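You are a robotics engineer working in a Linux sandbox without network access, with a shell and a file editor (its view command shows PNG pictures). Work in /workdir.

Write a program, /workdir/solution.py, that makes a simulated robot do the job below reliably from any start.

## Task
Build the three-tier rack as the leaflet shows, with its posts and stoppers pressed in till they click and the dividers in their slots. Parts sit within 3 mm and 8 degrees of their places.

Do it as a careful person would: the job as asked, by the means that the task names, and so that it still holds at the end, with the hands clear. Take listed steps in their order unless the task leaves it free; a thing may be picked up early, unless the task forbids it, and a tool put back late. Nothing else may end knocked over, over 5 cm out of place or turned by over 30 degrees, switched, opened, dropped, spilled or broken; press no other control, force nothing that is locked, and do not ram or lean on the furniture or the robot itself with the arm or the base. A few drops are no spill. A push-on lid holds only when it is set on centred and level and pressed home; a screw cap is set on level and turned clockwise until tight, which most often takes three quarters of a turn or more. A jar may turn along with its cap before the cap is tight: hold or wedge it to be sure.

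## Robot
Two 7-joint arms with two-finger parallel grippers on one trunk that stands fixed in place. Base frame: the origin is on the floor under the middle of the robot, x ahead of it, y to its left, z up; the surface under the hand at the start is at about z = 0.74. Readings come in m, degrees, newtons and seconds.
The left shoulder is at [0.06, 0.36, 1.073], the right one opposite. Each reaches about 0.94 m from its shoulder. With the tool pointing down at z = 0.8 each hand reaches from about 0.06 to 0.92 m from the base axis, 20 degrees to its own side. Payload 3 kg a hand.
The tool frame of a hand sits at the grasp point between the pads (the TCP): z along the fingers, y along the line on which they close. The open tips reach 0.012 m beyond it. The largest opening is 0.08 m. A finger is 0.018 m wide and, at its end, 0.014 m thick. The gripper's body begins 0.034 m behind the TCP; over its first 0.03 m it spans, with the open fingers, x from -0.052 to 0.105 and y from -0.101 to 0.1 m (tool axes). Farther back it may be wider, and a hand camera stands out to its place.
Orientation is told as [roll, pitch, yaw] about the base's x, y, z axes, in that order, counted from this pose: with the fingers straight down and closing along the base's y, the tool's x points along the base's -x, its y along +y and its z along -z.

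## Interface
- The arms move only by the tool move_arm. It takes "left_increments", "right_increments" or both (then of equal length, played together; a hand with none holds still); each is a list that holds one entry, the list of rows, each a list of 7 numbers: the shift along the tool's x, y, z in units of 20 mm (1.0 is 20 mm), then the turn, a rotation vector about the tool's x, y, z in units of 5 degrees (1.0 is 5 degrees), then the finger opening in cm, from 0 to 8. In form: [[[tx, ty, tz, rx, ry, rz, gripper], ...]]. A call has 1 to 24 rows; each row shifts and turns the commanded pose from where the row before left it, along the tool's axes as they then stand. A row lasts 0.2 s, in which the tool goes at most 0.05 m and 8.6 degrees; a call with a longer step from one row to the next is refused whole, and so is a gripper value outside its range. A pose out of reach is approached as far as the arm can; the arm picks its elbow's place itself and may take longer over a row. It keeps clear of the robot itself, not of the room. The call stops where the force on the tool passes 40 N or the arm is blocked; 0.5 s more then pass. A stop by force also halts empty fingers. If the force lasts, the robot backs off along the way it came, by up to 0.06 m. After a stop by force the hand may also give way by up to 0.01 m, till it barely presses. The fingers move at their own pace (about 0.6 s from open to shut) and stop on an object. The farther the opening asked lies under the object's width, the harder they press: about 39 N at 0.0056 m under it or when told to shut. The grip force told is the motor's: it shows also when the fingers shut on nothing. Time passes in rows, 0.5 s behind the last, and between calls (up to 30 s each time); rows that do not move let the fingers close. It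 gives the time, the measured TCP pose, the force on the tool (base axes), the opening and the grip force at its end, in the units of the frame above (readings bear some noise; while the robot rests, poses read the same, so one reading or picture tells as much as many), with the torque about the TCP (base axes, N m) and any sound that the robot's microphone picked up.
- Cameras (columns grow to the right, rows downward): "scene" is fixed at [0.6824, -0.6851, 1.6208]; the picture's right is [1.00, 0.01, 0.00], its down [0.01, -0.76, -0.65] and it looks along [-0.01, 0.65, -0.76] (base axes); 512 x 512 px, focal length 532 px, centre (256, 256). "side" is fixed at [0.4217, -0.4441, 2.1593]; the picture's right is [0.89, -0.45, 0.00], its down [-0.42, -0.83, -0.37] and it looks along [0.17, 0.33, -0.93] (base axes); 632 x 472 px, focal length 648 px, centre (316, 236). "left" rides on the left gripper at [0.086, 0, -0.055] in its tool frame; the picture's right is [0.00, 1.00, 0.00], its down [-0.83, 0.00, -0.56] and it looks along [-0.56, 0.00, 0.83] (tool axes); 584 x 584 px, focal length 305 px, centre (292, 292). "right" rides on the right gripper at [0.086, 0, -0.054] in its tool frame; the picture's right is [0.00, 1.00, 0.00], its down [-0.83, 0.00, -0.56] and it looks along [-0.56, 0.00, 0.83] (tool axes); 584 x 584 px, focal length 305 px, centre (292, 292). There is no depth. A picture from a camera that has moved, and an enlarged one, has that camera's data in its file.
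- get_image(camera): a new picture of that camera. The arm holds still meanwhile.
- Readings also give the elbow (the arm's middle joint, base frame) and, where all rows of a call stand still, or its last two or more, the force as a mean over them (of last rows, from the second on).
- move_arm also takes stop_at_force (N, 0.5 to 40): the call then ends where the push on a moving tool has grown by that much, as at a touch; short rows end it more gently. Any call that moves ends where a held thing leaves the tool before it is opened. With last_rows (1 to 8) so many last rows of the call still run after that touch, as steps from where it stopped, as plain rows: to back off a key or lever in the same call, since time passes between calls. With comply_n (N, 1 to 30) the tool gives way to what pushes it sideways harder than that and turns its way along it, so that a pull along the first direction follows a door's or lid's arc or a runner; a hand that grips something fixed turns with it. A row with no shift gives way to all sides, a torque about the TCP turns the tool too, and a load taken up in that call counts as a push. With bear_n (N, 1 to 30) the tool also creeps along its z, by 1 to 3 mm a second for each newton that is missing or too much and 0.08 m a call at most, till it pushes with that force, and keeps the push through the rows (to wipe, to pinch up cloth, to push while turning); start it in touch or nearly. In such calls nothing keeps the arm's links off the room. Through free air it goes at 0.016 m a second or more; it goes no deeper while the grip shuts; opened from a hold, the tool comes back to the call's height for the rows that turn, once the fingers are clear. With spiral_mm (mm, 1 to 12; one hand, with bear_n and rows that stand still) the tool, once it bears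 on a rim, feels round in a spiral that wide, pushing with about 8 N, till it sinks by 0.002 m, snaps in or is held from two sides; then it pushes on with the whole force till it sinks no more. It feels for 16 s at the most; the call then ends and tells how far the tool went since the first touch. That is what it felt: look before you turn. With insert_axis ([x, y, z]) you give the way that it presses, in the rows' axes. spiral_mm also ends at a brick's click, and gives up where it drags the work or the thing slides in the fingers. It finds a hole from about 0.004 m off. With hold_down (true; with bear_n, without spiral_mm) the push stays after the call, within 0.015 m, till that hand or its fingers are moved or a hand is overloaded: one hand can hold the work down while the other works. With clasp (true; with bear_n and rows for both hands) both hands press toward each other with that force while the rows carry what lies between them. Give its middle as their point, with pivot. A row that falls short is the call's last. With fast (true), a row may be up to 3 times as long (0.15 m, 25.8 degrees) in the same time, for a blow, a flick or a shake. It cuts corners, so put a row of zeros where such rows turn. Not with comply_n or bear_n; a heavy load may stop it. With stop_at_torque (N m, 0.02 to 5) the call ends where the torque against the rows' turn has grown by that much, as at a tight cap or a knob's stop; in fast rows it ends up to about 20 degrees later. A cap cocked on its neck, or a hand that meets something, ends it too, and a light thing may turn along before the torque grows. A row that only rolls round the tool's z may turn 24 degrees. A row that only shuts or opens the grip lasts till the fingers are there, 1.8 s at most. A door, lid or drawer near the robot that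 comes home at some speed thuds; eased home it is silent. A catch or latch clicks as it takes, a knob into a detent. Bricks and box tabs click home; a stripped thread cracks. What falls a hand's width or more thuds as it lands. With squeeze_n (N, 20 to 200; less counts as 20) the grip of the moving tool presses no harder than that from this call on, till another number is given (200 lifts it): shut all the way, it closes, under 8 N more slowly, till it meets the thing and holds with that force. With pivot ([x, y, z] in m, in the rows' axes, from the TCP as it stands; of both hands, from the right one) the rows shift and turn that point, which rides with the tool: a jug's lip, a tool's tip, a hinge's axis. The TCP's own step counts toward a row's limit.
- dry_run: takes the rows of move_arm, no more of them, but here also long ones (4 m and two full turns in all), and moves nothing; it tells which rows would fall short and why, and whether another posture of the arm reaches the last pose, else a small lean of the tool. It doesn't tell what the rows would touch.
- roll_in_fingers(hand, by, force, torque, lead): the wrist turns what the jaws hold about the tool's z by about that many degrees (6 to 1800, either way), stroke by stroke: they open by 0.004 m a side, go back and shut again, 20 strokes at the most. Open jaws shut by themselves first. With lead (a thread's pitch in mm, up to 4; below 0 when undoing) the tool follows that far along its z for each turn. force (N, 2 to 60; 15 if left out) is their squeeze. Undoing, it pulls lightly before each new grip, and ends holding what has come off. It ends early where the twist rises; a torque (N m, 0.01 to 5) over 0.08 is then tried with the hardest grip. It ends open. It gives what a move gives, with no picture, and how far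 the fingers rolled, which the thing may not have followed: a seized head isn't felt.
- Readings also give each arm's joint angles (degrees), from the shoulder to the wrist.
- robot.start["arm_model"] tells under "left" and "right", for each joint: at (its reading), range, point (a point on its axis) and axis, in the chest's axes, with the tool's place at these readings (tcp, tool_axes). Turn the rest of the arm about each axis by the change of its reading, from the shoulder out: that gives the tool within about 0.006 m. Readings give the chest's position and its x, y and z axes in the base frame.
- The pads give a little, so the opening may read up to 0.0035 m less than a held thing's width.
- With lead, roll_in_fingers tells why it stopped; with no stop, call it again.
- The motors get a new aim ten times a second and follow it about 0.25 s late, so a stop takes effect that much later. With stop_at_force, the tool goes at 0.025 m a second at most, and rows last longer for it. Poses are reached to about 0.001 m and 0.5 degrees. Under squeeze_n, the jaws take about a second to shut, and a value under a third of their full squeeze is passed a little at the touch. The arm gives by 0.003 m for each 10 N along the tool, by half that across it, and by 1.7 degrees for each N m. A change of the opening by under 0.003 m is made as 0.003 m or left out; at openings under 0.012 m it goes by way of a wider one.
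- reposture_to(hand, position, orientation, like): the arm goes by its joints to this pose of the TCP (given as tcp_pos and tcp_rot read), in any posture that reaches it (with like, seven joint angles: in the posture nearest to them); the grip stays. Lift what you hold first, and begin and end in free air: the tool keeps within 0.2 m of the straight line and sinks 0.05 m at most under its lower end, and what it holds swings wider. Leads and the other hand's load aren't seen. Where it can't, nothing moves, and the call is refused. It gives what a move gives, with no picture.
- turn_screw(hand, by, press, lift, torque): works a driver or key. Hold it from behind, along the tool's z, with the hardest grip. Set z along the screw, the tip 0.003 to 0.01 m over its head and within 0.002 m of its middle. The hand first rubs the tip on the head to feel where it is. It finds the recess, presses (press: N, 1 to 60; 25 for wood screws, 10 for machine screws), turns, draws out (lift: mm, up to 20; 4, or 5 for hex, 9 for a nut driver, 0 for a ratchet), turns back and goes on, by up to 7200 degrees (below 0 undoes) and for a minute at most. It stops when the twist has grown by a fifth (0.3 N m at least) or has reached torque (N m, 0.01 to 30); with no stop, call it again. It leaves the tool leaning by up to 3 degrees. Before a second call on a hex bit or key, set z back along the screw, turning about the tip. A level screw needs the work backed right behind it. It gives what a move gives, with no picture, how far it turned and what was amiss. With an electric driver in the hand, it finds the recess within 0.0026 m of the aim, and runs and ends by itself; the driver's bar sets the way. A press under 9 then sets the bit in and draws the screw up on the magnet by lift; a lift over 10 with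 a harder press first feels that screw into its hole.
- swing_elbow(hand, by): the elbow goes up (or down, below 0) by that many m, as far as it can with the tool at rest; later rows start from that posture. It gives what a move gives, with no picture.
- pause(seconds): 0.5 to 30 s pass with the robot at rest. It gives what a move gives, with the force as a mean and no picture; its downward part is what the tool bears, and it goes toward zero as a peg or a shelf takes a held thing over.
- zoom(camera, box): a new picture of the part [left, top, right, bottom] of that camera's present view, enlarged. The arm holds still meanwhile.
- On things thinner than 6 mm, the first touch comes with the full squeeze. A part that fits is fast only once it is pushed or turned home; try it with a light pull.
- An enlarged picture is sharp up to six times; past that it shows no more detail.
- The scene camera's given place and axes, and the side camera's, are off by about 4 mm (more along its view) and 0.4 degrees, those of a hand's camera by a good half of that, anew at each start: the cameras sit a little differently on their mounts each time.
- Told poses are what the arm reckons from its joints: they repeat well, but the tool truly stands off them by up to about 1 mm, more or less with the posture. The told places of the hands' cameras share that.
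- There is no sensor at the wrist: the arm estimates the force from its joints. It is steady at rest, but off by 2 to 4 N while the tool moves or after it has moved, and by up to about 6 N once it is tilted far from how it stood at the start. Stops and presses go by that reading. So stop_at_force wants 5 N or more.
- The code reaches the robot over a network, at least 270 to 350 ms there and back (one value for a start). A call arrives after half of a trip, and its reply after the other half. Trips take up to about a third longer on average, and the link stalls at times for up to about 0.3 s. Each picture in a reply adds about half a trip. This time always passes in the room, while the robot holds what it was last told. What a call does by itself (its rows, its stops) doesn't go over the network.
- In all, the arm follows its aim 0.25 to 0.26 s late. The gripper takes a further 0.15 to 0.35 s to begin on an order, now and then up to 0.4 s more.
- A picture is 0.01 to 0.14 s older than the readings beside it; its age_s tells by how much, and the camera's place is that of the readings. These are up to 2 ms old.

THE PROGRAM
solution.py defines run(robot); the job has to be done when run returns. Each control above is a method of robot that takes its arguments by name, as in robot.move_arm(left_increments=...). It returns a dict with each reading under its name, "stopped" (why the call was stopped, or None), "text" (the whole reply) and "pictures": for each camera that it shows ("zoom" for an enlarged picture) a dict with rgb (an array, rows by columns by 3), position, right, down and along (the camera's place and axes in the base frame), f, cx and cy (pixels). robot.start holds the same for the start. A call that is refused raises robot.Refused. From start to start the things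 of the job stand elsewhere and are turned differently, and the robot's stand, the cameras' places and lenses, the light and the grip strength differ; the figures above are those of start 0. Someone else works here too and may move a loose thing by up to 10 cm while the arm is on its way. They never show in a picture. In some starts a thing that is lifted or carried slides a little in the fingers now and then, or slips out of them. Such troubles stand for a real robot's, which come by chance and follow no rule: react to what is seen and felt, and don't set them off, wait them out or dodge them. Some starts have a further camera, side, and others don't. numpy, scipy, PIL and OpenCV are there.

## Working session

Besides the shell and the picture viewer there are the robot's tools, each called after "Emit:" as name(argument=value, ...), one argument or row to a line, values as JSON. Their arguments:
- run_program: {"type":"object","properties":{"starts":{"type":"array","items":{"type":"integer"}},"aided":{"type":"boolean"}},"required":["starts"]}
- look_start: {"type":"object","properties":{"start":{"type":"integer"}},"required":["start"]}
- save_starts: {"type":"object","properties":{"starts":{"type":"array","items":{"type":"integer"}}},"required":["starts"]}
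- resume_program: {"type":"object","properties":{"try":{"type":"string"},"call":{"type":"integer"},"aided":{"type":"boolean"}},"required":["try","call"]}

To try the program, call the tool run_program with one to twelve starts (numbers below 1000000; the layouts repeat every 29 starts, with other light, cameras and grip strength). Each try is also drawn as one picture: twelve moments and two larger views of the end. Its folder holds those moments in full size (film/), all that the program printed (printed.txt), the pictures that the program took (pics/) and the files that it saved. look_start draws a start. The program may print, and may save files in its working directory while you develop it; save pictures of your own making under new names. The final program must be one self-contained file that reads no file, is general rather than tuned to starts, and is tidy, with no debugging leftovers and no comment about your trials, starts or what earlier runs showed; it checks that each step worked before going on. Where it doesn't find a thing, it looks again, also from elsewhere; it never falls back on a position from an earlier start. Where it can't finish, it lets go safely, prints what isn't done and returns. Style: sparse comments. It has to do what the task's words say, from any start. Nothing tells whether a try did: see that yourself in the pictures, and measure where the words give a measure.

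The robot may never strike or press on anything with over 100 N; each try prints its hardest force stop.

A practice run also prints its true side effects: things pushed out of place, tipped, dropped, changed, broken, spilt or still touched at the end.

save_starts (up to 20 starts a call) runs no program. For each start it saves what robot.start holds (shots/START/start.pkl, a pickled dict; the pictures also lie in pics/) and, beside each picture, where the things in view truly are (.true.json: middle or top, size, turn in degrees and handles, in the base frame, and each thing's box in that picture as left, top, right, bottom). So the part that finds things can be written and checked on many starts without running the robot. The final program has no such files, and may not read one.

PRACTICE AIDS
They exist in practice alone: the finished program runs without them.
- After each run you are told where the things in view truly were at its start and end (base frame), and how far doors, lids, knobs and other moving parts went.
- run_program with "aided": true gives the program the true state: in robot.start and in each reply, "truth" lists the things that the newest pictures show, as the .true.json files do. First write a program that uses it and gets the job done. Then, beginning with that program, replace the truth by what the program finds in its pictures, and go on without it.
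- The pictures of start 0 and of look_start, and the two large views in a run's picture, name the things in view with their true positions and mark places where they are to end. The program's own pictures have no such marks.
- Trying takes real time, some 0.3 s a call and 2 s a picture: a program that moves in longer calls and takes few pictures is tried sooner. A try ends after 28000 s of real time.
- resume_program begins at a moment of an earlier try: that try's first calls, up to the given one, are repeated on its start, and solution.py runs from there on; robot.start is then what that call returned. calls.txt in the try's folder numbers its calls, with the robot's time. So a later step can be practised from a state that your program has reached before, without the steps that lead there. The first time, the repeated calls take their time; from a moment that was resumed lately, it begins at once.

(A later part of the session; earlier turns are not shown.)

Emit:
run_program(
  starts=[226,227,228,229,230,231,232,233,234,235,236,237],
)

```text
start 226: the program ran to its end; ended at 1064 s after 507 calls; force stops 0; side effects: none; picture: runs/046_start226/film.png
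truly, at the start (base frame, m): lavender rack tray middle [0.745, -0.05, 0.769], turned -90.0 degrees; pink rack tray middle [0.783, 0.215, 0.769], turned -90.0 degrees; teal rack tray middle [0.79, -0.315, 0.769], turned -90.0 degrees; yellow divider middle [0.627, -0.24, 0.769], turned -90.0 degrees; yellow divider middle [0.627, -0.292, 0.769], turned -90.0 degrees; yellow divider middle [0.627, -0.344, 0.769], turned -90.0 degrees; yellow divider middle [0.627, -0.396, 0.769], turned -90.0 degrees; white rack post middle [0.59, 0.305, 0.796], turned 180.0 degrees; white rack post middle [0.59, 0.253, 0.796], turned 180.0 degrees; white rack post middle [0.59, 0.201, 0.796], turned 180.0 degrees; white rack post middle [0.59, 0.149, 0.796], turned 180.0 degrees; white rack post middle [0.645, 0.305, 0.796], turned 180.0 degrees; white rack post middle [0.645, 0.253, 0.796], turned 180.0 degrees; white rack post middle [0.645, 0.201, 0.796], turned 180.0 degrees; white rack post middle [0.645, 0.149, 0.796], turned 180.0 degrees; white corner stopper middle [0.562, 0.103, 0.76], turned 8.0 degrees
truly, at the end (base frame, m): lavender rack tray middle [0.746, -0.051, 0.769], turned -90.0 degrees; pink rack tray middle [0.747, -0.051, 0.874], turned -90.0 degrees; teal rack tray middle [0.747, -0.052, 0.979], turned -90.0 degrees; yellow divider middle [0.746, -0.082, 0.773], turned -90.0 degrees; yellow divider middle [0.746, -0.02, 0.773], turned -90.0 degrees; yellow divider middle [0.747, -0.083, 0.983], turned -90.0 degrees; yellow divider middle [0.747, -0.021, 0.983], turned -90.0 degrees; white rack post middle [0.815, 0.048, 0.821], turned -154.0 degrees; white rack post middle [0.677, 0.048, 0.821], turned -175.0 degrees; white rack post middle [0.678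, -0.15, 0.926], turned 135.0 degrees; white rack post middle [0.815, -0.15, 0.821], turned 179.0 degrees; white rack post middle [0.677, -0.15, 0.821], turned 179.0 degrees; white rack post middle [0.816, 0.048, 0.926], turned -74.0 degrees; white rack post middle [0.678, 0.048, 0.926], turned 179.0 degrees; white rack post middle [0.816, -0.15, 0.926], turned 151.0 degrees; white corner stopper middle [0.678, -0.151, 1.002], turned -106.0 degrees
The rack is built.

start 227: the program ran to its end; ended at 1120 s after 504 calls; force stops 0; side effects: none; picture: runs/046_start227/film.png
truly, at the start (base frame, m): lavender rack tray middle [0.732, -0.048, 0.769], turned -88.0 degrees; pink rack tray middle [0.795, 0.267, 0.769], turned 177.0 degrees; teal rack tray middle [0.785, -0.311, 0.769], turned -88.0 degrees; yellow divider middle [0.62, -0.241, 0.769], turned -88.0 degrees; yellow divider middle [0.621, -0.293, 0.769], turned -88.0 degrees; yellow divider middle [0.623, -0.345, 0.769], turned -88.0 degrees; yellow divider middle [0.624, -0.397, 0.769], turned -88.0 degrees; white rack post middle [0.567, 0.303, 0.796], turned -178.0 degrees; white rack post middle [0.569, 0.251, 0.796], turned -178.0 degrees; white rack post middle [0.57, 0.199, 0.796], turned -178.0 degrees; white rack post middle [0.572, 0.147, 0.796], turned -178.0 degrees; white rack post middle [0.622, 0.304, 0.796], turned -178.0 degrees; white rack post middle [0.624, 0.252, 0.796], turned -178.0 degrees; white rack post middle [0.625, 0.2, 0.796], turned -178.0 degrees; white rack post middle [0.627, 0.148, 0.796], turned -178.0 degrees; white corner stopper middle [0.544, -0.214, 0.76], turned -172.0 degrees
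truly, at the end (base frame, m): lavender rack tray middle [0.734, -0.049, 0.769], turned -88.0 degrees; pink rack tray middle [0.733, -0.049, 0.874], turned 91.0 degrees; teal rack tray middle [0.733, -0.05, 0.979], turned -89.0 degrees; yellow divider middle [0.734, -0.08, 0.773], turned -88.0 degrees; yellow divider middle [0.733, -0.018, 0.773], turned -89.0 degrees; yellow divider middle [0.734, -0.081, 0.983], turned -89.0 degrees; yellow divider middle [0.732, -0.018, 0.983], turned -89.0 degrees; white rack post middle [0.667, -0.15, 0.821], turned -133.0 degrees; white rack post middle [0.8, 0.051, 0.926], turned -86.0 degrees; white rack post middle [0.662, 0.048, 0.926], turned -178.0 degrees; white rack post middle [0.805, -0.146, 0.821], turned -177.0 degrees; white rack post middle [0.8, 0.052, 0.821], turned -164.0 degrees; white rack post middle [0.662, 0.048, 0.821], turned -175.0 degrees; white rack post middle [0.667, -0.15, 0.926], turned -160.0 degrees; white rack post middle [0.805, -0.147, 0.926], turned 169.0 degrees; white corner stopper middle [0.666, -0.15, 1.002], turned 176.0 degrees
Trying again, as the white stopper is not where it was.
Trying again, as the white post has slid down to its pin.
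The rack is built.

start 228: the program ran to its end; ended at 1171 s after 524 calls; force stops 0; side effects: none; picture: runs/046_start228/film.png
truly, at the start (base frame, m): lavender rack tray middle [0.734, -0.043, 0.769], turned -91.0 degrees; pink rack tray middle [0.793, 0.291, 0.769], turned 1.0 degrees; teal rack tray middle [0.774, -0.309, 0.769], turned -91.0 degrees; yellow divider middle [0.613, -0.231, 0.769], turned -91.0 degrees; yellow divider middle [0.612, -0.283, 0.769], turned -91.0 degrees; yellow divider middle [0.611, -0.335, 0.769], turned -91.0 degrees; yellow divider middle [0.61, -0.387, 0.769], turned -91.0 degrees; white rack post middle [0.585, 0.314, 0.796], turned 179.0 degrees; white rack post middle [0.584, 0.262, 0.796], turned 179.0 degrees; white rack post middle [0.583, 0.21, 0.796], turned 179.0 degrees; white rack post middle [0.582, 0.158, 0.796], turned 179.0 degrees; white rack post middle [0.64, 0.313, 0.796], turned 179.0 degrees; white rack post middle [0.639, 0.261, 0.796], turned 179.0 degrees; white rack post middle [0.638, 0.209, 0.796], turned 179.0 degrees; white rack post middle [0.637, 0.157, 0.796], turned 179.0 degrees; white corner stopper middle [0.543, -0.189, 0.76], turned 75.0 degrees
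truly, at the end (base frame, m): lavender rack tray middle [0.736, -0.013, 0.769], turned -92.0 degrees; pink rack tray middle [0.736, -0.013, 0.874], turned -92.0 degrees; teal rack tray middle [0.737, -0.013, 0.979], turned -91.0 degrees; yellow divider middle [0.735, -0.044, 0.773], turned -91.0 degrees; yellow divider middle [0.737, 0.018, 0.773], turned -92.0 degrees; yellow divider middle [0.736, -0.044, 0.983], turned -91.0 degrees; yellow divider middle [0.737, 0.018, 0.983], turned -91.0 degrees; white rack post middle [0.664, -0.11, 0.821], turned 178.0 degrees; white rack post middle [0.808, 0.085, 0.926], turned -133.0 degrees; white rack post middle [0.665, -0.11, 0.926], turned -120.0 degrees; white rack post middle [0.802, -0.114, 0.821], turned 178.0 degrees; white rack post middle [0.807, 0.084, 0.821], turned -155.0 degrees; white rack post middle [0.669, 0.088, 0.821], turned 179.0 degrees; white rack post middle [0.67, 0.088, 0.926], turned 177.0 degrees; white rack post middle [0.803, -0.113, 0.926], turned 163.0 degrees; white corner stopper middle [0.665, -0.11, 1.002], turned 161.0 degrees
Trying again, as the white stopper does not lie as it seemed.
The rack is built.

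start 229: the program ran to its end; ended at 1130 s after 535 calls; force stops 0; side effects: none; picture: runs/046_start229/film.png
truly, at the start (base frame, m): lavender rack tray middle [0.748, -0.003, 0.769], turned 162.0 degrees; pink rack tray middle [0.768, 0.274, 0.769], turned -90.0 degrees; teal rack tray middle [0.775, -0.308, 0.769], turned 98.0 degrees; yellow divider middle [0.61, -0.18, 0.769], turned -90.0 degrees; yellow divider middle [0.61, -0.232, 0.769], turned -90.0 degrees; yellow divider middle [0.61, -0.284, 0.769], turned -90.0 degrees; yellow divider middle [0.609, -0.336, 0.769], turned -90.0 degrees; white rack post middle [0.575, 0.365, 0.796], turned 180.0 degrees; white rack post middle [0.575, 0.313, 0.796], turned 180.0 degrees; white rack post middle [0.575, 0.261, 0.796], turned 180.0 degrees; white rack post middle [0.575, 0.209, 0.796], turned 180.0 degrees; white rack post middle [0.63, 0.365, 0.796], turned 180.0 degrees; white rack post middle [0.63, 0.313, 0.796], turned 180.0 degrees; white rack post middle [0.63, 0.261, 0.796], turned 180.0 degrees; white rack post middle [0.63, 0.209, 0.796], turned 180.0 degrees; white corner stopper middle [0.574, 0.039, 0.767], turned 126.0 degrees
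truly, at the end (base frame, m): lavender rack tray middle [0.69, 0.01, 0.769], turned 90.0 degrees; pink rack tray middle [0.69, 0.009, 0.874], turned -90.0 degrees; teal rack tray middle [0.69, 0.008, 0.979], turned 90.0 degrees; yellow divider middle [0.69, -0.022, 0.773], turned -90.0 degrees; yellow divider middle [0.69, 0.041, 0.773], turned -90.0 degrees; yellow divider middle [0.691, -0.023, 0.983], turned 90.0 degrees; yellow divider middle [0.69, 0.039, 0.983], turned -90.0 degrees; white rack post middle [0.621, -0.089, 0.821], turned 176.0 degrees; white rack post middle [0.759, -0.09, 0.926], turned -90.0 degrees; white rack post middle [0.621, -0.09, 0.926], turned 180.0 degrees; white rack post middle [0.759, -0.089, 0.821], turned -175.0 degrees; white rack post middle [0.759, 0.109, 0.821], turned -180.0 degrees; white rack post middle [0.621, 0.109, 0.821], turned -179.0 degrees; white rack post middle [0.759, 0.108, 0.926], turned 179.0 degrees; white rack post middle [0.621, 0.108, 0.926], turned -180.0 degrees; white corner stopper middle [0.759, -0.091, 1.002], turned 126.0 degrees
Trying again, as the white post has slid down to its pin.
Trying again, as the white post has slid down to its pin.
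Trying again, as the yellow divider slipped out.
The rack is built.

start 230: the program ran to its end; ended at 1064 s after 499 calls; force stops 1, the hardest at 40 N; side effects: none; picture: runs/046_start230/film.png
truly, at the start (base frame, m): lavender rack tray middle [0.821, 0.002, 0.769], turned -18.0 degrees; pink rack tray middle [0.842, 0.272, 0.769], turned -93.0 degrees; teal rack tray middle [0.824, -0.258, 0.769], turned -93.0 degrees; yellow divider middle [0.665, -0.175, 0.769], turned -93.0 degrees; yellow divider middle [0.663, -0.227, 0.769], turned -93.0 degrees; yellow divider middle [0.66, -0.279, 0.769], turned -93.0 degrees; yellow divider middle [0.658, -0.331, 0.769], turned -93.0 degrees; white rack post middle [0.653, 0.371, 0.796], turned 177.0 degrees; white rack post middle [0.651, 0.319, 0.796], turned 177.0 degrees; white rack post middle [0.648, 0.267, 0.796], turned 177.0 degrees; white rack post middle [0.646, 0.215, 0.796], turned 177.0 degrees; white rack post middle [0.708, 0.368, 0.796], turned 177.0 degrees; white rack post middle [0.706, 0.316, 0.796], turned 177.0 degrees; white rack post middle [0.703, 0.264, 0.796], turned 177.0 degrees; white rack post middle [0.701, 0.212, 0.796], turned 177.0 degrees; white corner stopper middle [0.607, -0.094, 0.76], turned 97.0 degrees
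truly, at the end (base frame, m): lavender rack tray middle [0.752, 0.012, 0.769], turned -93.0 degrees; pink rack tray middle [0.753, 0.011, 0.874], turned -93.0 degrees; teal rack tray middle [0.753, 0.011, 0.979], turned -93.0 degrees; yellow divider middle [0.751, -0.019, 0.773], turned -93.0 degrees; yellow divider middle [0.754, 0.043, 0.773], turned 87.0 degrees; yellow divider middle [0.629, -0.309, 0.763], turned 87.0 degrees; yellow divider middle [0.658, -0.333, 0.769], turned -93.0 degrees; white rack post middle [0.678, -0.084, 0.821], turned 173.0 degrees; white rack post middle [0.688, 0.114, 0.821], turned 173.0 degrees; white rack post middle [0.827, 0.107, 0.926], turned -156.0 degrees; white rack post middle [0.816, -0.091, 0.821], turned 174.0 degrees; white rack post middle [0.826, 0.107, 0.821], turned 176.0 degrees; white rack post middle [0.817, -0.091, 0.926], turned -171.0 degrees; white rack post middle [0.679, -0.084, 0.926], turned 173.0 degrees; white rack post middle [0.689, 0.114, 0.926], turned 174.0 degrees; white corner stopper middle [0.639, -0.034, 0.776], turned -61.0 degrees
Trying again, as the yellow divider slipped out.
Trying again, as the fingers missed the yellow divider.
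Trying again, as the fingers missed the yellow divider.
Trying again, as the fingers missed the yellow divider.
Trying again, as the fingers missed the yellow divider.
Trying again, as the yellow divider is not where it was.
Trying again, as the fingers missed the yellow divider.
Trying again, as the fingers missed the yellow divider.
Trying again, as the yellow divider is not where it was.
The rack is not finished, as the yellow divider is not where it was. Still missing: a divider on the teal tray, a stopper on the teal tray.

start 231: the program ran to its end; ended at 1182 s after 557 calls; force stops 0; side effects: none; picture: runs/046_start231/film.png
truly, at the start (base frame, m): lavender rack tray middle [0.862, 0.063, 0.769], turned -39.0 degrees; pink rack tray middle [0.883, 0.333, 0.769], turned -92.0 degrees; teal rack tray middle [0.875, -0.197, 0.769], turned -92.0 degrees; yellow divider middle [0.714, -0.118, 0.769], turned -92.0 degrees; yellow divider middle [0.713, -0.17, 0.769], turned -92.0 degrees; yellow divider middle [0.711, -0.222, 0.769], turned -92.0 degrees; yellow divider middle [0.71, -0.274, 0.769], turned -92.0 degrees; white rack post middle [0.692, 0.428, 0.796], turned 178.0 degrees; white rack post middle [0.691, 0.376, 0.796], turned 178.0 degrees; white rack post middle [0.689, 0.324, 0.796], turned 178.0 degrees; white rack post middle [0.688, 0.272, 0.796], turned 178.0 degrees; white rack post middle [0.747, 0.426, 0.796], turned 178.0 degrees; white rack post middle [0.746, 0.374, 0.796], turned 178.0 degrees; white rack post middle [0.744, 0.322, 0.796], turned 178.0 degrees; white rack post middle [0.743, 0.27, 0.796], turned 178.0 degrees; white corner stopper middle [0.683, 0.202, 0.76], turned -19.0 degrees
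truly, at the end (base frame, m): lavender rack tray middle [0.797, 0.069, 0.769], turned -91.0 degrees; pink rack tray middle [0.797, 0.069, 0.874], turned -91.0 degrees; teal rack tray middle [0.797, 0.069, 0.979], turned -91.0 degrees; yellow divider middle [0.796, 0.038, 0.773], turned -91.0 degrees; yellow divider middle [0.797, 0.1, 0.773], turned -91.0 degrees; yellow divider middle [0.796, 0.038, 0.983], turned 89.0 degrees; yellow divider middle [0.797, 0.1, 0.983], turned 89.0 degrees; white rack post middle [0.864, -0.031, 0.821], turned -168.0 degrees; white rack post middle [0.726, -0.028, 0.821], turned 176.0 degrees; white rack post middle [0.864, -0.031, 0.926], turned -153.0 degrees; white rack post middle [0.726, -0.029, 0.926], turned 178.0 degrees; white rack post middle [0.868, 0.167, 0.821], turned -168.0 degrees; white rack post middle [0.73, 0.17, 0.821], turned 178.0 degrees; white rack post middle [0.868, 0.167, 0.926], turned -153.0 degrees; white rack post middle [0.73, 0.169, 0.926], turned 176.0 degrees; white corner stopper middle [0.73, 0.169, 1.002], turned 158.0 degrees
Trying again, as the teal tray slipped out.
The rack is built.

start 232: the program ran to its end; ended at 1306 s after 587 calls; force stops 0; side effects: none; picture: runs/046_start232/film.png
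truly, at the start (base frame, m): lavender rack tray middle [0.77, 0.014, 0.769], turned -90.0 degrees; pink rack tray middle [0.874, 0.336, 0.769], turned 172.0 degrees; teal rack tray middle [0.815, -0.251, 0.769], turned -90.0 degrees; yellow divider middle [0.652, -0.177, 0.769], turned -90.0 degrees; yellow divider middle [0.652, -0.229, 0.769], turned -90.0 degrees; yellow divider middle [0.653, -0.281, 0.769], turned -90.0 degrees; yellow divider middle [0.653, -0.333, 0.769], turned -90.0 degrees; white rack post middle [0.613, 0.368, 0.796], turned -180.0 degrees; white rack post middle [0.614, 0.316, 0.796], turned -180.0 degrees; white rack post middle [0.614, 0.264, 0.796], turned -180.0 degrees; white rack post middle [0.614, 0.212, 0.796], turned -180.0 degrees; white rack post middle [0.668, 0.368, 0.796], turned -180.0 degrees; white rack post middle [0.669, 0.316, 0.796], turned -180.0 degrees; white rack post middle [0.669, 0.264, 0.796], turned -180.0 degrees; white rack post middle [0.669, 0.212, 0.796], turned -180.0 degrees; white corner stopper middle [0.581, -0.029, 0.76], turned -13.0 degrees
truly, at the end (base frame, m): lavender rack tray middle [0.773, 0.014, 0.769], turned -90.0 degrees; pink rack tray middle [0.773, 0.014, 0.874], turned 90.0 degrees; teal rack tray middle [0.773, 0.014, 0.979], turned -90.0 degrees; yellow divider middle [0.773, -0.017, 0.773], turned -90.0 degrees; yellow divider middle [0.772, 0.045, 0.773], turned 90.0 degrees; yellow divider middle [0.773, -0.016, 0.983], turned 90.0 degrees; yellow divider middle [0.773, 0.046, 0.983], turned 90.0 degrees; white rack post middle [0.704, -0.085, 0.821], turned 180.0 degrees; white rack post middle [0.841, 0.114, 0.926], turned -75.0 degrees; white rack post middle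 [0.703, 0.113, 0.926], turned -179.0 degrees; white rack post middle [0.842, -0.085, 0.821], turned 168.0 degrees; white rack post middle [0.841, 0.113, 0.821], turned -163.0 degrees; white rack post middle [0.703, 0.113, 0.821], turned -178.0 degrees; white rack post middle [0.705, -0.085, 0.926], turned -180.0 degrees; white rack post middle [0.843, -0.084, 0.926], turned 132.0 degrees; white corner stopper middle [0.704, 0.113, 1.002], turned 133.0 degrees
Trying again, as the white post slipped out.
Trying again, as the fingers missed the teal tray.
Trying again, as the teal tray is not where it was.
Trying again, as the white stopper slipped out.
The rack is built.

start 233: the program ran to its end; ended at 1363 s after 621 calls; force stops 0; side effects: none; picture: runs/046_start233/film.png
truly, at the start (base frame, m): lavender rack tray middle [0.839, -0.089, 0.769], turned -91.0 degrees; pink rack tray middle [0.886, 0.22, 0.769], turned -76.0 degrees; teal rack tray middle [0.88, -0.355, 0.769], turned -91.0 degrees; yellow divider middle [0.718, -0.277, 0.769], turned -91.0 degrees; yellow divider middle [0.717, -0.329, 0.769], turned -91.0 degrees; yellow divider middle [0.716, -0.381, 0.769], turned -91.0 degrees; yellow divider middle [0.715, -0.433, 0.769], turned -91.0 degrees; white rack post middle [0.69, 0.269, 0.796], turned 179.0 degrees; white rack post middle [0.689, 0.217, 0.796], turned 179.0 degrees; white rack post middle [0.689, 0.165, 0.796], turned 179.0 degrees; white rack post middle [0.688, 0.113, 0.796], turned 179.0 degrees; white rack post middle [0.745, 0.268, 0.796], turned 179.0 degrees; white rack post middle [0.744, 0.216, 0.796], turned 179.0 degrees; white rack post middle [0.744, 0.164, 0.796], turned 179.0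 degrees; white rack post middle [0.743, 0.112, 0.796], turned 179.0 degrees; white corner stopper middle [0.703, -0.208, 0.76], turned 41.0 degrees
truly, at the end (base frame, m): lavender rack tray middle [0.856, 0.042, 0.769], turned -92.0 degrees; pink rack tray middle [0.856, 0.042, 0.874], turned -92.0 degrees; teal rack tray middle [0.856, 0.043, 0.979], turned -92.0 degrees; yellow divider middle [0.855, 0.01, 0.773], turned -92.0 degrees; yellow divider middle [0.857, 0.073, 0.773], turned -92.0 degrees; yellow divider middle [0.854, 0.012, 0.983], turned -92.0 degrees; yellow divider middle [0.856, 0.073, 0.983], turned 88.0 degrees; white rack post middle [0.784, -0.055, 0.821], turned 176.0 degrees; white rack post middle [0.928, 0.139, 0.926], turned -168.0 degrees; white rack post middle [0.922, -0.059, 0.926], turned -167.0 degrees; white rack post middle [0.928, 0.139, 0.821], turned 147.0 degrees; white rack post middle [0.79, 0.143, 0.821], turned 178.0 degrees; white rack post middle [0.784, -0.055, 0.926], turned 177.0 degrees; white rack post middle [0.79, 0.143, 0.926], turned 177.0 degrees; white rack post middle [0.922, -0.059, 0.821], turned 176.0 degrees; white corner stopper middle [0.921, -0.058, 1.002], turned 100.0 degrees
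Trying again, as the white stopper is not where it was.
Trying again, as the white stopper slipped out.
The rack is built.

start 234: the program ran to its end; ended at 1264 s after 572 calls; force stops 0; side effects: none; picture: runs/046_start234/film.png
truly, at the start (base frame, m): lavender rack tray middle [0.828, 0.001, 0.769], turned -58.0 degrees; pink rack tray middle [0.883, 0.343, 0.769], turned 172.0 degrees; teal rack tray middle [0.84, -0.265, 0.769], turned -90.0 degrees; yellow divider middle [0.677, -0.19, 0.769], turned -90.0 degrees; yellow divider middle [0.677, -0.242, 0.769], turned -90.0 degrees; yellow divider middle [0.677, -0.294, 0.769], turned -90.0 degrees; yellow divider middle [0.677, -0.346, 0.769], turned -90.0 degrees; white rack post middle [0.64, 0.355, 0.796], turned 180.0 degrees; white rack post middle [0.64, 0.303, 0.796], turned 180.0 degrees; white rack post middle [0.64, 0.251, 0.796], turned 180.0 degrees; white rack post middle [0.64, 0.199, 0.796], turned 180.0 degrees; white rack post middle [0.695, 0.355, 0.796], turned 180.0 degrees; white rack post middle [0.695, 0.303, 0.796], turned 180.0 degrees; white rack post middle [0.695, 0.251, 0.796], turned 180.0 degrees; white rack post middle [0.695, 0.199, 0.796], turned 180.0 degrees; white corner stopper middle [0.754, 0.221, 0.76], turned 94.0 degrees
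truly, at the end (base frame, m): lavender rack tray middle [0.754, 0.018, 0.769], turned -90.0 degrees; pink rack tray middle [0.754, 0.019, 0.874], turned 90.0 degrees; teal rack tray middle [0.754, 0.02, 0.979], turned -90.0 degrees; yellow divider middle [0.754, -0.012, 0.773], turned -90.0 degrees; yellow divider middle [0.754, 0.05, 0.773], turned 90.0 degrees; yellow divider middle [0.755, -0.011, 0.983], turned -90.0 degrees; yellow divider middle [0.755, 0.051, 0.983], turned 90.0 degrees; white rack post middle [0.685, -0.08, 0.821], turned 178.0 degrees; white rack post middle [0.823, -0.08, 0.926], turned -91.0 degrees; white rack post middle [0.823, 0.118, 0.926], turned -147.0 degrees; white rack post middle [0.823, -0.081, 0.821], turned 164.0 degrees; white rack post middle [0.824, 0.117, 0.821], turned -152.0 degrees; white rack post middle [0.686, 0.118, 0.821], turned 180.0 degrees; white rack post middle [0.685, -0.08, 0.926], turned 179.0 degrees; white rack post middle [0.685, 0.118, 0.926], turned 179.0 degrees; white corner stopper middle [0.685, -0.079, 1.002], turned -118.0 degrees
Trying again, as the white stopper is not where it was.
The rack is built.

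start 235: the program ran to its end; ended at 1208 s after 531 calls; force stops 0; side effects: none; picture: runs/046_start235/film.png
truly, at the start (base frame, m): lavender rack tray middle [0.753, -0.121, 0.769], turned 81.0 degrees; pink rack tray middle [0.769, 0.137, 0.769], turned -90.0 degrees; teal rack tray middle [0.773, -0.393, 0.769], turned -90.0 degrees; yellow divider middle [0.61, -0.317, 0.769], turned -90.0 degrees; yellow divider middle [0.61, -0.369, 0.769], turned -90.0 degrees; yellow divider middle [0.61, -0.421, 0.769], turned -90.0 degrees; yellow divider middle [0.609, -0.473, 0.769], turned -90.0 degrees; white rack post middle [0.576, 0.229, 0.796], turned 180.0 degrees; white rack post middle [0.576, 0.177, 0.796], turned 180.0 degrees; white rack post middle [0.576, 0.125, 0.796], turned 180.0 degrees; white rack post middle [0.575, 0.073, 0.796], turned 180.0 degrees; white rack post middle [0.631, 0.228, 0.796], turned 180.0 degrees; white rack post middle [0.631, 0.176, 0.796], turned 180.0 degrees; white rack post middle [0.631, 0.124, 0.796], turned 180.0 degrees; white rack post middle [0.63, 0.072, 0.796], turned 180.0 degrees; white corner stopper middle [0.583, -0.005, 0.76], turned 146.0 degrees
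truly, at the end (base frame, m): lavender rack tray middle [0.755, -0.123, 0.769], turned 80.0 degrees; pink rack tray middle [0.756, -0.122, 0.874], turned -100.0 degrees; teal rack tray middle [0.756, -0.123, 0.979], turned -100.0 degrees; yellow divider middle [0.75, -0.153, 0.773], turned -100.0 degrees; yellow divider middle [0.76, -0.092, 0.773], turned -100.0 degrees; yellow divider middle [0.751, -0.153, 0.983], turned -100.0 degrees; yellow divider middle [0.762, -0.092, 0.983], turned -100.0 degrees; white rack post middle [0.704, -0.013, 0.821], turned -178.0 degrees; white rack post middle [0.671, -0.208, 0.926], turned -174.0 degrees; white rack post middle [0.807, -0.231, 0.926], turned 171.0 degrees; white rack post middle [0.807, -0.232, 0.821], turned -176.0 degrees; white rack post middle [0.705, -0.013, 0.926], turned -175.0 degrees; white rack post middle [0.841, -0.036, 0.926], turned 125.0 degrees; white rack post middle [0.671, -0.209, 0.821], turned 167.0 degrees; white rack post middle [0.84, -0.036, 0.821], turned 139.0 degrees; white corner stopper middle [0.672, -0.209, 1.002], turned -176.0 degrees
Trying again, as the white stopper is not where it was.
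The rack is built.

start 236: the program ran to its end; ended at 1160 s after 537 calls; force stops 1, the hardest at 40 N; side effects: none; picture: runs/046_start236/film.png
truly, at the start (base frame, m): lavender rack tray middle [0.734, -0.05, 0.769], turned -89.0 degrees; pink rack tray middle [0.77, 0.215, 0.769], turned -89.0 degrees; teal rack tray middle [0.853, -0.37, 0.769], turned -5.0 degrees; yellow divider middle [0.618, -0.241, 0.769], turned -89.0 degrees; yellow divider middle [0.619, -0.293, 0.769], turned -89.0 degrees; yellow divider middle [0.619, -0.345, 0.769], turned -89.0 degrees; yellow divider middle [0.62, -0.397, 0.769], turned -89.0 degrees; white rack post middle [0.576, 0.303, 0.796], turned -179.0 degrees; white rack post middle [0.577, 0.251, 0.796], turned -179.0 degrees; white rack post middle [0.577, 0.199, 0.796], turned -179.0 degrees; white rack post middle [0.578, 0.147, 0.796], turned -179.0 degrees; white rack post middle [0.631, 0.304, 0.796], turned -179.0 degrees; white rack post middle [0.632, 0.252, 0.796], turned -179.0 degrees; white rack post middle [0.632, 0.2, 0.796], turned -179.0 degrees; white rack post middle [0.633, 0.148, 0.796], turned -179.0 degrees; white corner stopper middle [0.63, -0.196, 0.76], turned -64.0 degrees
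truly, at the end (base frame, m): lavender rack tray middle [0.736, -0.052, 0.769], turned -88.0 degrees; pink rack tray middle [0.737, -0.052, 0.874], turned -88.0 degrees; teal rack tray middle [0.737, -0.052, 0.979], turned 91.0 degrees; yellow divider middle [0.737, -0.083, 0.773], turned -88.0 degrees; yellow divider middle [0.735, -0.021, 0.773], turned -88.0 degrees; yellow divider middle [0.739, -0.083, 0.983], turned -88.0 degrees; yellow divider middle [0.737, -0.021, 0.983], turned -88.0 degrees; white rack post middle [0.67, -0.153, 0.821], turned -148.0 degrees; white rack post middle [0.803, 0.049, 0.926], turned -88.0 degrees; white rack post middle [0.665, 0.045, 0.926], turned -175.0 degrees; white rack post middle [0.808, -0.149, 0.821], turned -176.0 degrees; white rack post middle [0.802, 0.049, 0.821], turned -165.0 degrees; white rack post middle [0.664, 0.045, 0.821], turned -178.0 degrees; white rack post middle [0.671, -0.153, 0.926], turned -163.0 degrees; white rack post middle [0.809, -0.149, 0.926], turned 170.0 degrees; white corner stopper middle [0.809, -0.149, 1.002], turned -92.0 degrees
The rack is built.

start 237: the program ran to its end; ended at 1340 s after 572 calls; force stops 0; side effects: none; picture: runs/046_start237/film.png
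truly, at the start (base frame, m): lavender rack tray middle [0.735, -0.071, 0.769], turned -90.0 degrees; pink rack tray middle [0.775, 0.193, 0.769], turned -90.0 degrees; teal rack tray middle [0.779, -0.337, 0.769], turned -90.0 degrees; yellow divider middle [0.616, -0.261, 0.769], turned -90.0 degrees; yellow divider middle [0.616, -0.313, 0.769], turned -90.0 degrees; yellow divider middle [0.616, -0.365, 0.769], turned -90.0 degrees; yellow divider middle [0.615, -0.417, 0.769], turned -90.0 degrees; white rack post middle [0.582, 0.284, 0.796], turned 180.0 degrees; white rack post middle [0.582, 0.232, 0.796], turned 180.0 degrees; white rack post middle [0.582, 0.18, 0.796], turned 180.0 degrees; white rack post middle [0.582, 0.128, 0.796], turned 180.0 degrees; white rack post middle [0.637, 0.284, 0.796], turned 180.0 degrees; white rack post middle [0.637, 0.232, 0.796], turned 180.0 degrees; white rack post middle [0.637, 0.18, 0.796], turned 180.0 degrees; white rack post middle [0.637, 0.128, 0.796], turned 180.0 degrees; white corner stopper middle [0.618, -0.026, 0.76], turned 73.0 degrees
truly, at the end (base frame, m): lavender rack tray middle [0.745, -0.025, 0.769], turned -59.0 degrees; pink rack tray middle [0.744, -0.025, 0.874], turned -59.0 degrees; teal rack tray middle [0.743, -0.025, 0.979], turned -59.0 degrees; yellow divider middle [0.761, -0.051, 0.773], turned -59.0 degrees; yellow divider middle [0.728, 0.002, 0.773], turned -59.0 degrees; yellow divider middle [0.759, -0.052, 0.983], turned -59.0 degrees; yellow divider middle [0.727, 0.002, 0.983], turned -59.0 degrees; white rack post middle [0.753, 0.095, 0.821], turned -136.0 degrees; white rack post middle [0.634, 0.024, 0.821], turned -151.0 degrees; white rack post middle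 [0.736, -0.145, 0.926], turned -134.0 degrees; white rack post middle [0.855, -0.075, 0.821], turned -150.0 degrees; white rack post middle [0.737, -0.146, 0.821], turned -152.0 degrees; white rack post middle [0.752, 0.095, 0.926], turned -120.0 degrees; white rack post middle [0.634, 0.024, 0.926], turned -150.0 degrees; white rack post middle [0.854, -0.074, 0.926], turned -164.0 degrees; white corner stopper middle [0.633, 0.024, 1.002], turned 63.0 degrees
Trying again, as the teal tray slipped out.
Trying again, as no stopper can be brought to its place.
Trying again, as no stopper can be brought to its place.
Trying again, as no stopper can be brought to its place.
The rack is built.
```

View /workdir/runs/046_start230/film.png

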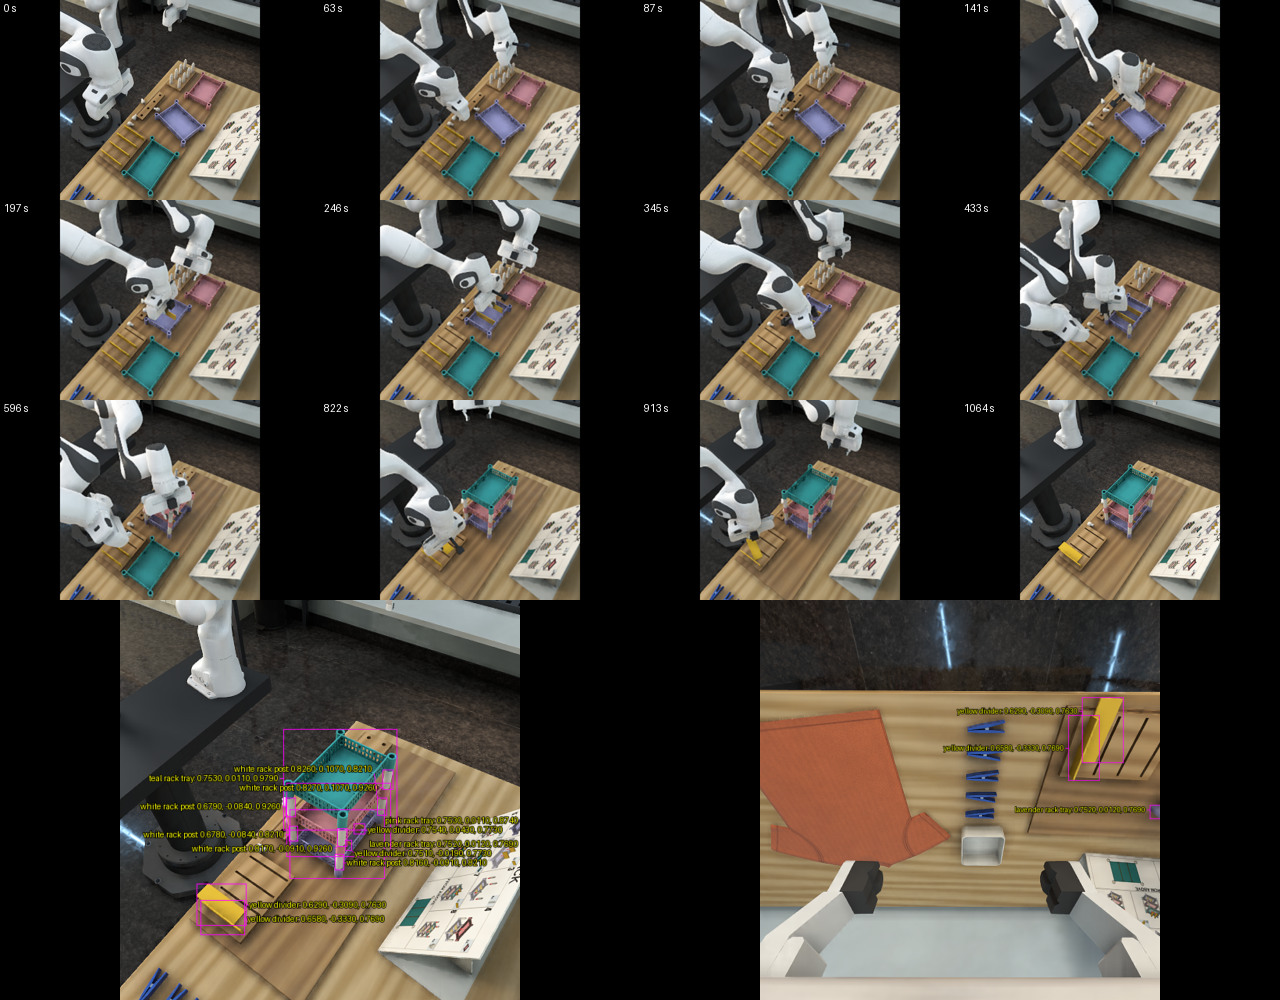

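View /workdir/runs/046_start237/film.png

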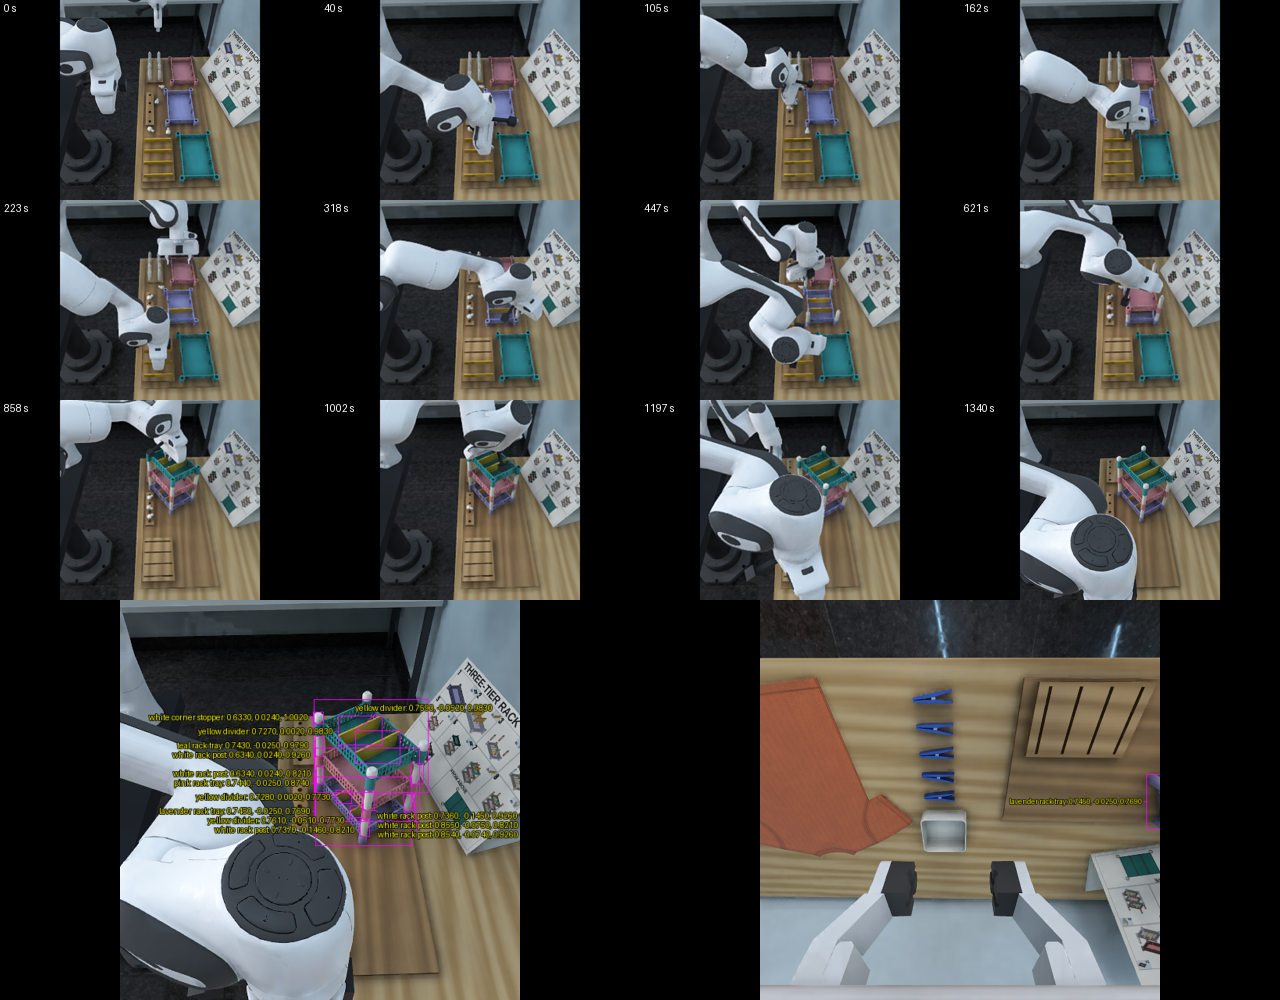

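```bash
cd /workdir && head -5 runs/046_start230/calls.txt | cut -c1-250; for s in 230 236; do echo == $s; grep -n -i 'force\b\|limit' runs/046_start$s/calls.txt | grep -v stop_at_force | head -5 | cut -c1-250; done; ls runs/046_start230/pics | grep png | tail -45 | tr '\n' ' '
```

```text
1 1.9 s move_arm
2 2.3 s get_image
3 4.2 s move_arm
4 4.6 s get_image
5 9.3 s move_arm
== 230
== 236
326_zoom.png 334_left.png 345_left.png 346_zoom.png 355_left.png 364_left.png 365_zoom.png 374_right.png 385_right.png 387_zoom.png 392_right.png 393_zoom.png 396_right.png 407_right.png 409_right.png 413_right.png 417_right.png 430_right.png 432_right.png 443_left.png 446_left.png 450_right.png 452_right.png 454_right.png 458_right.png 462_right.png 473_right.png 475_right.png 489_right.png 492_right.png 494_right.png 496_right.png 498_left.png 500_left.png 503_right.png 506_right.png 508_right.png 510_right.png 513_right.png 526_right.png 529_right.png 541_right.png 543_right.png 545_right.png 547_right.png 
```

```bash
cd /workdir && cat t_track.py; python3 t_track.py runs/046_start230 0.65 -0.29 0.11 385 600; ls runs/046_start230/pics | grep png | tail -22 | tr '\n' ' '
```

```text
import sys,json,glob,numpy as np,cv2
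d=sys.argv[1]; cx,cy=map(float,sys.argv[2:4]); half=float(sys.argv[4]) if len(sys.argv)>4 else .1
lo,hi=(int(sys.argv[5]),int(sys.argv[6])) if len(sys.argv)>5 else (0,9999)
n=150; g=np.linspace(half,-half,n); P=np.stack(np.broadcast_arrays(cx+g[:,None],cy+g[None],.76),-1)
tiles=[]
for f in sorted(glob.glob(d+'/pics/*.json')):
    k=int(f.split('/')[-1].split('_')[0])
    if 'true' in f or not lo<=k<=hi: continue
    c=json.load(open(f))
    if 'along' not in c: continue
    q=P-np.array(c['position']); z=q@c['along']; u=c['cx']+c['f']*(q@c['right'])/z; v=c['cy']+c['f']*(q@c['down'])/z
    im=cv2.imread(glob.glob(f[:-5]+'.[pj][np]g')[0])
    if z.min()<=0 or not (0<u[n//2,n//2]<im.shape[1] and 0<v[n//2,n//2]<im.shape[0]): continue
    t=cv2.remap(im,u.astype('f4'),v.astype('f4'),cv2.INTER_LINEAR); cv2.putText(t,f.split('/')[-1][:-5],(2,12),0,.4,(0,255,0)); tiles.append(t)
while len(tiles)%10: tiles.append(tiles[0]*0)
cv2.imwrite('/tmp/track.jpg',np.vstack([np.hstack(tiles[i:i+10]) for i in range(0,len(tiles),10)]))
print(len(tiles))
30
454_right.png 458_right.png 462_right.png 473_right.png 475_right.png 489_right.png 492_right.png 494_right.png 496_right.png 498_left.png 500_left.png 503_right.png 506_right.png 508_right.png 510_right.png 513_right.png 526_right.png 529_right.png 541_right.png 543_right.png 545_right.png 547_right.png 
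```

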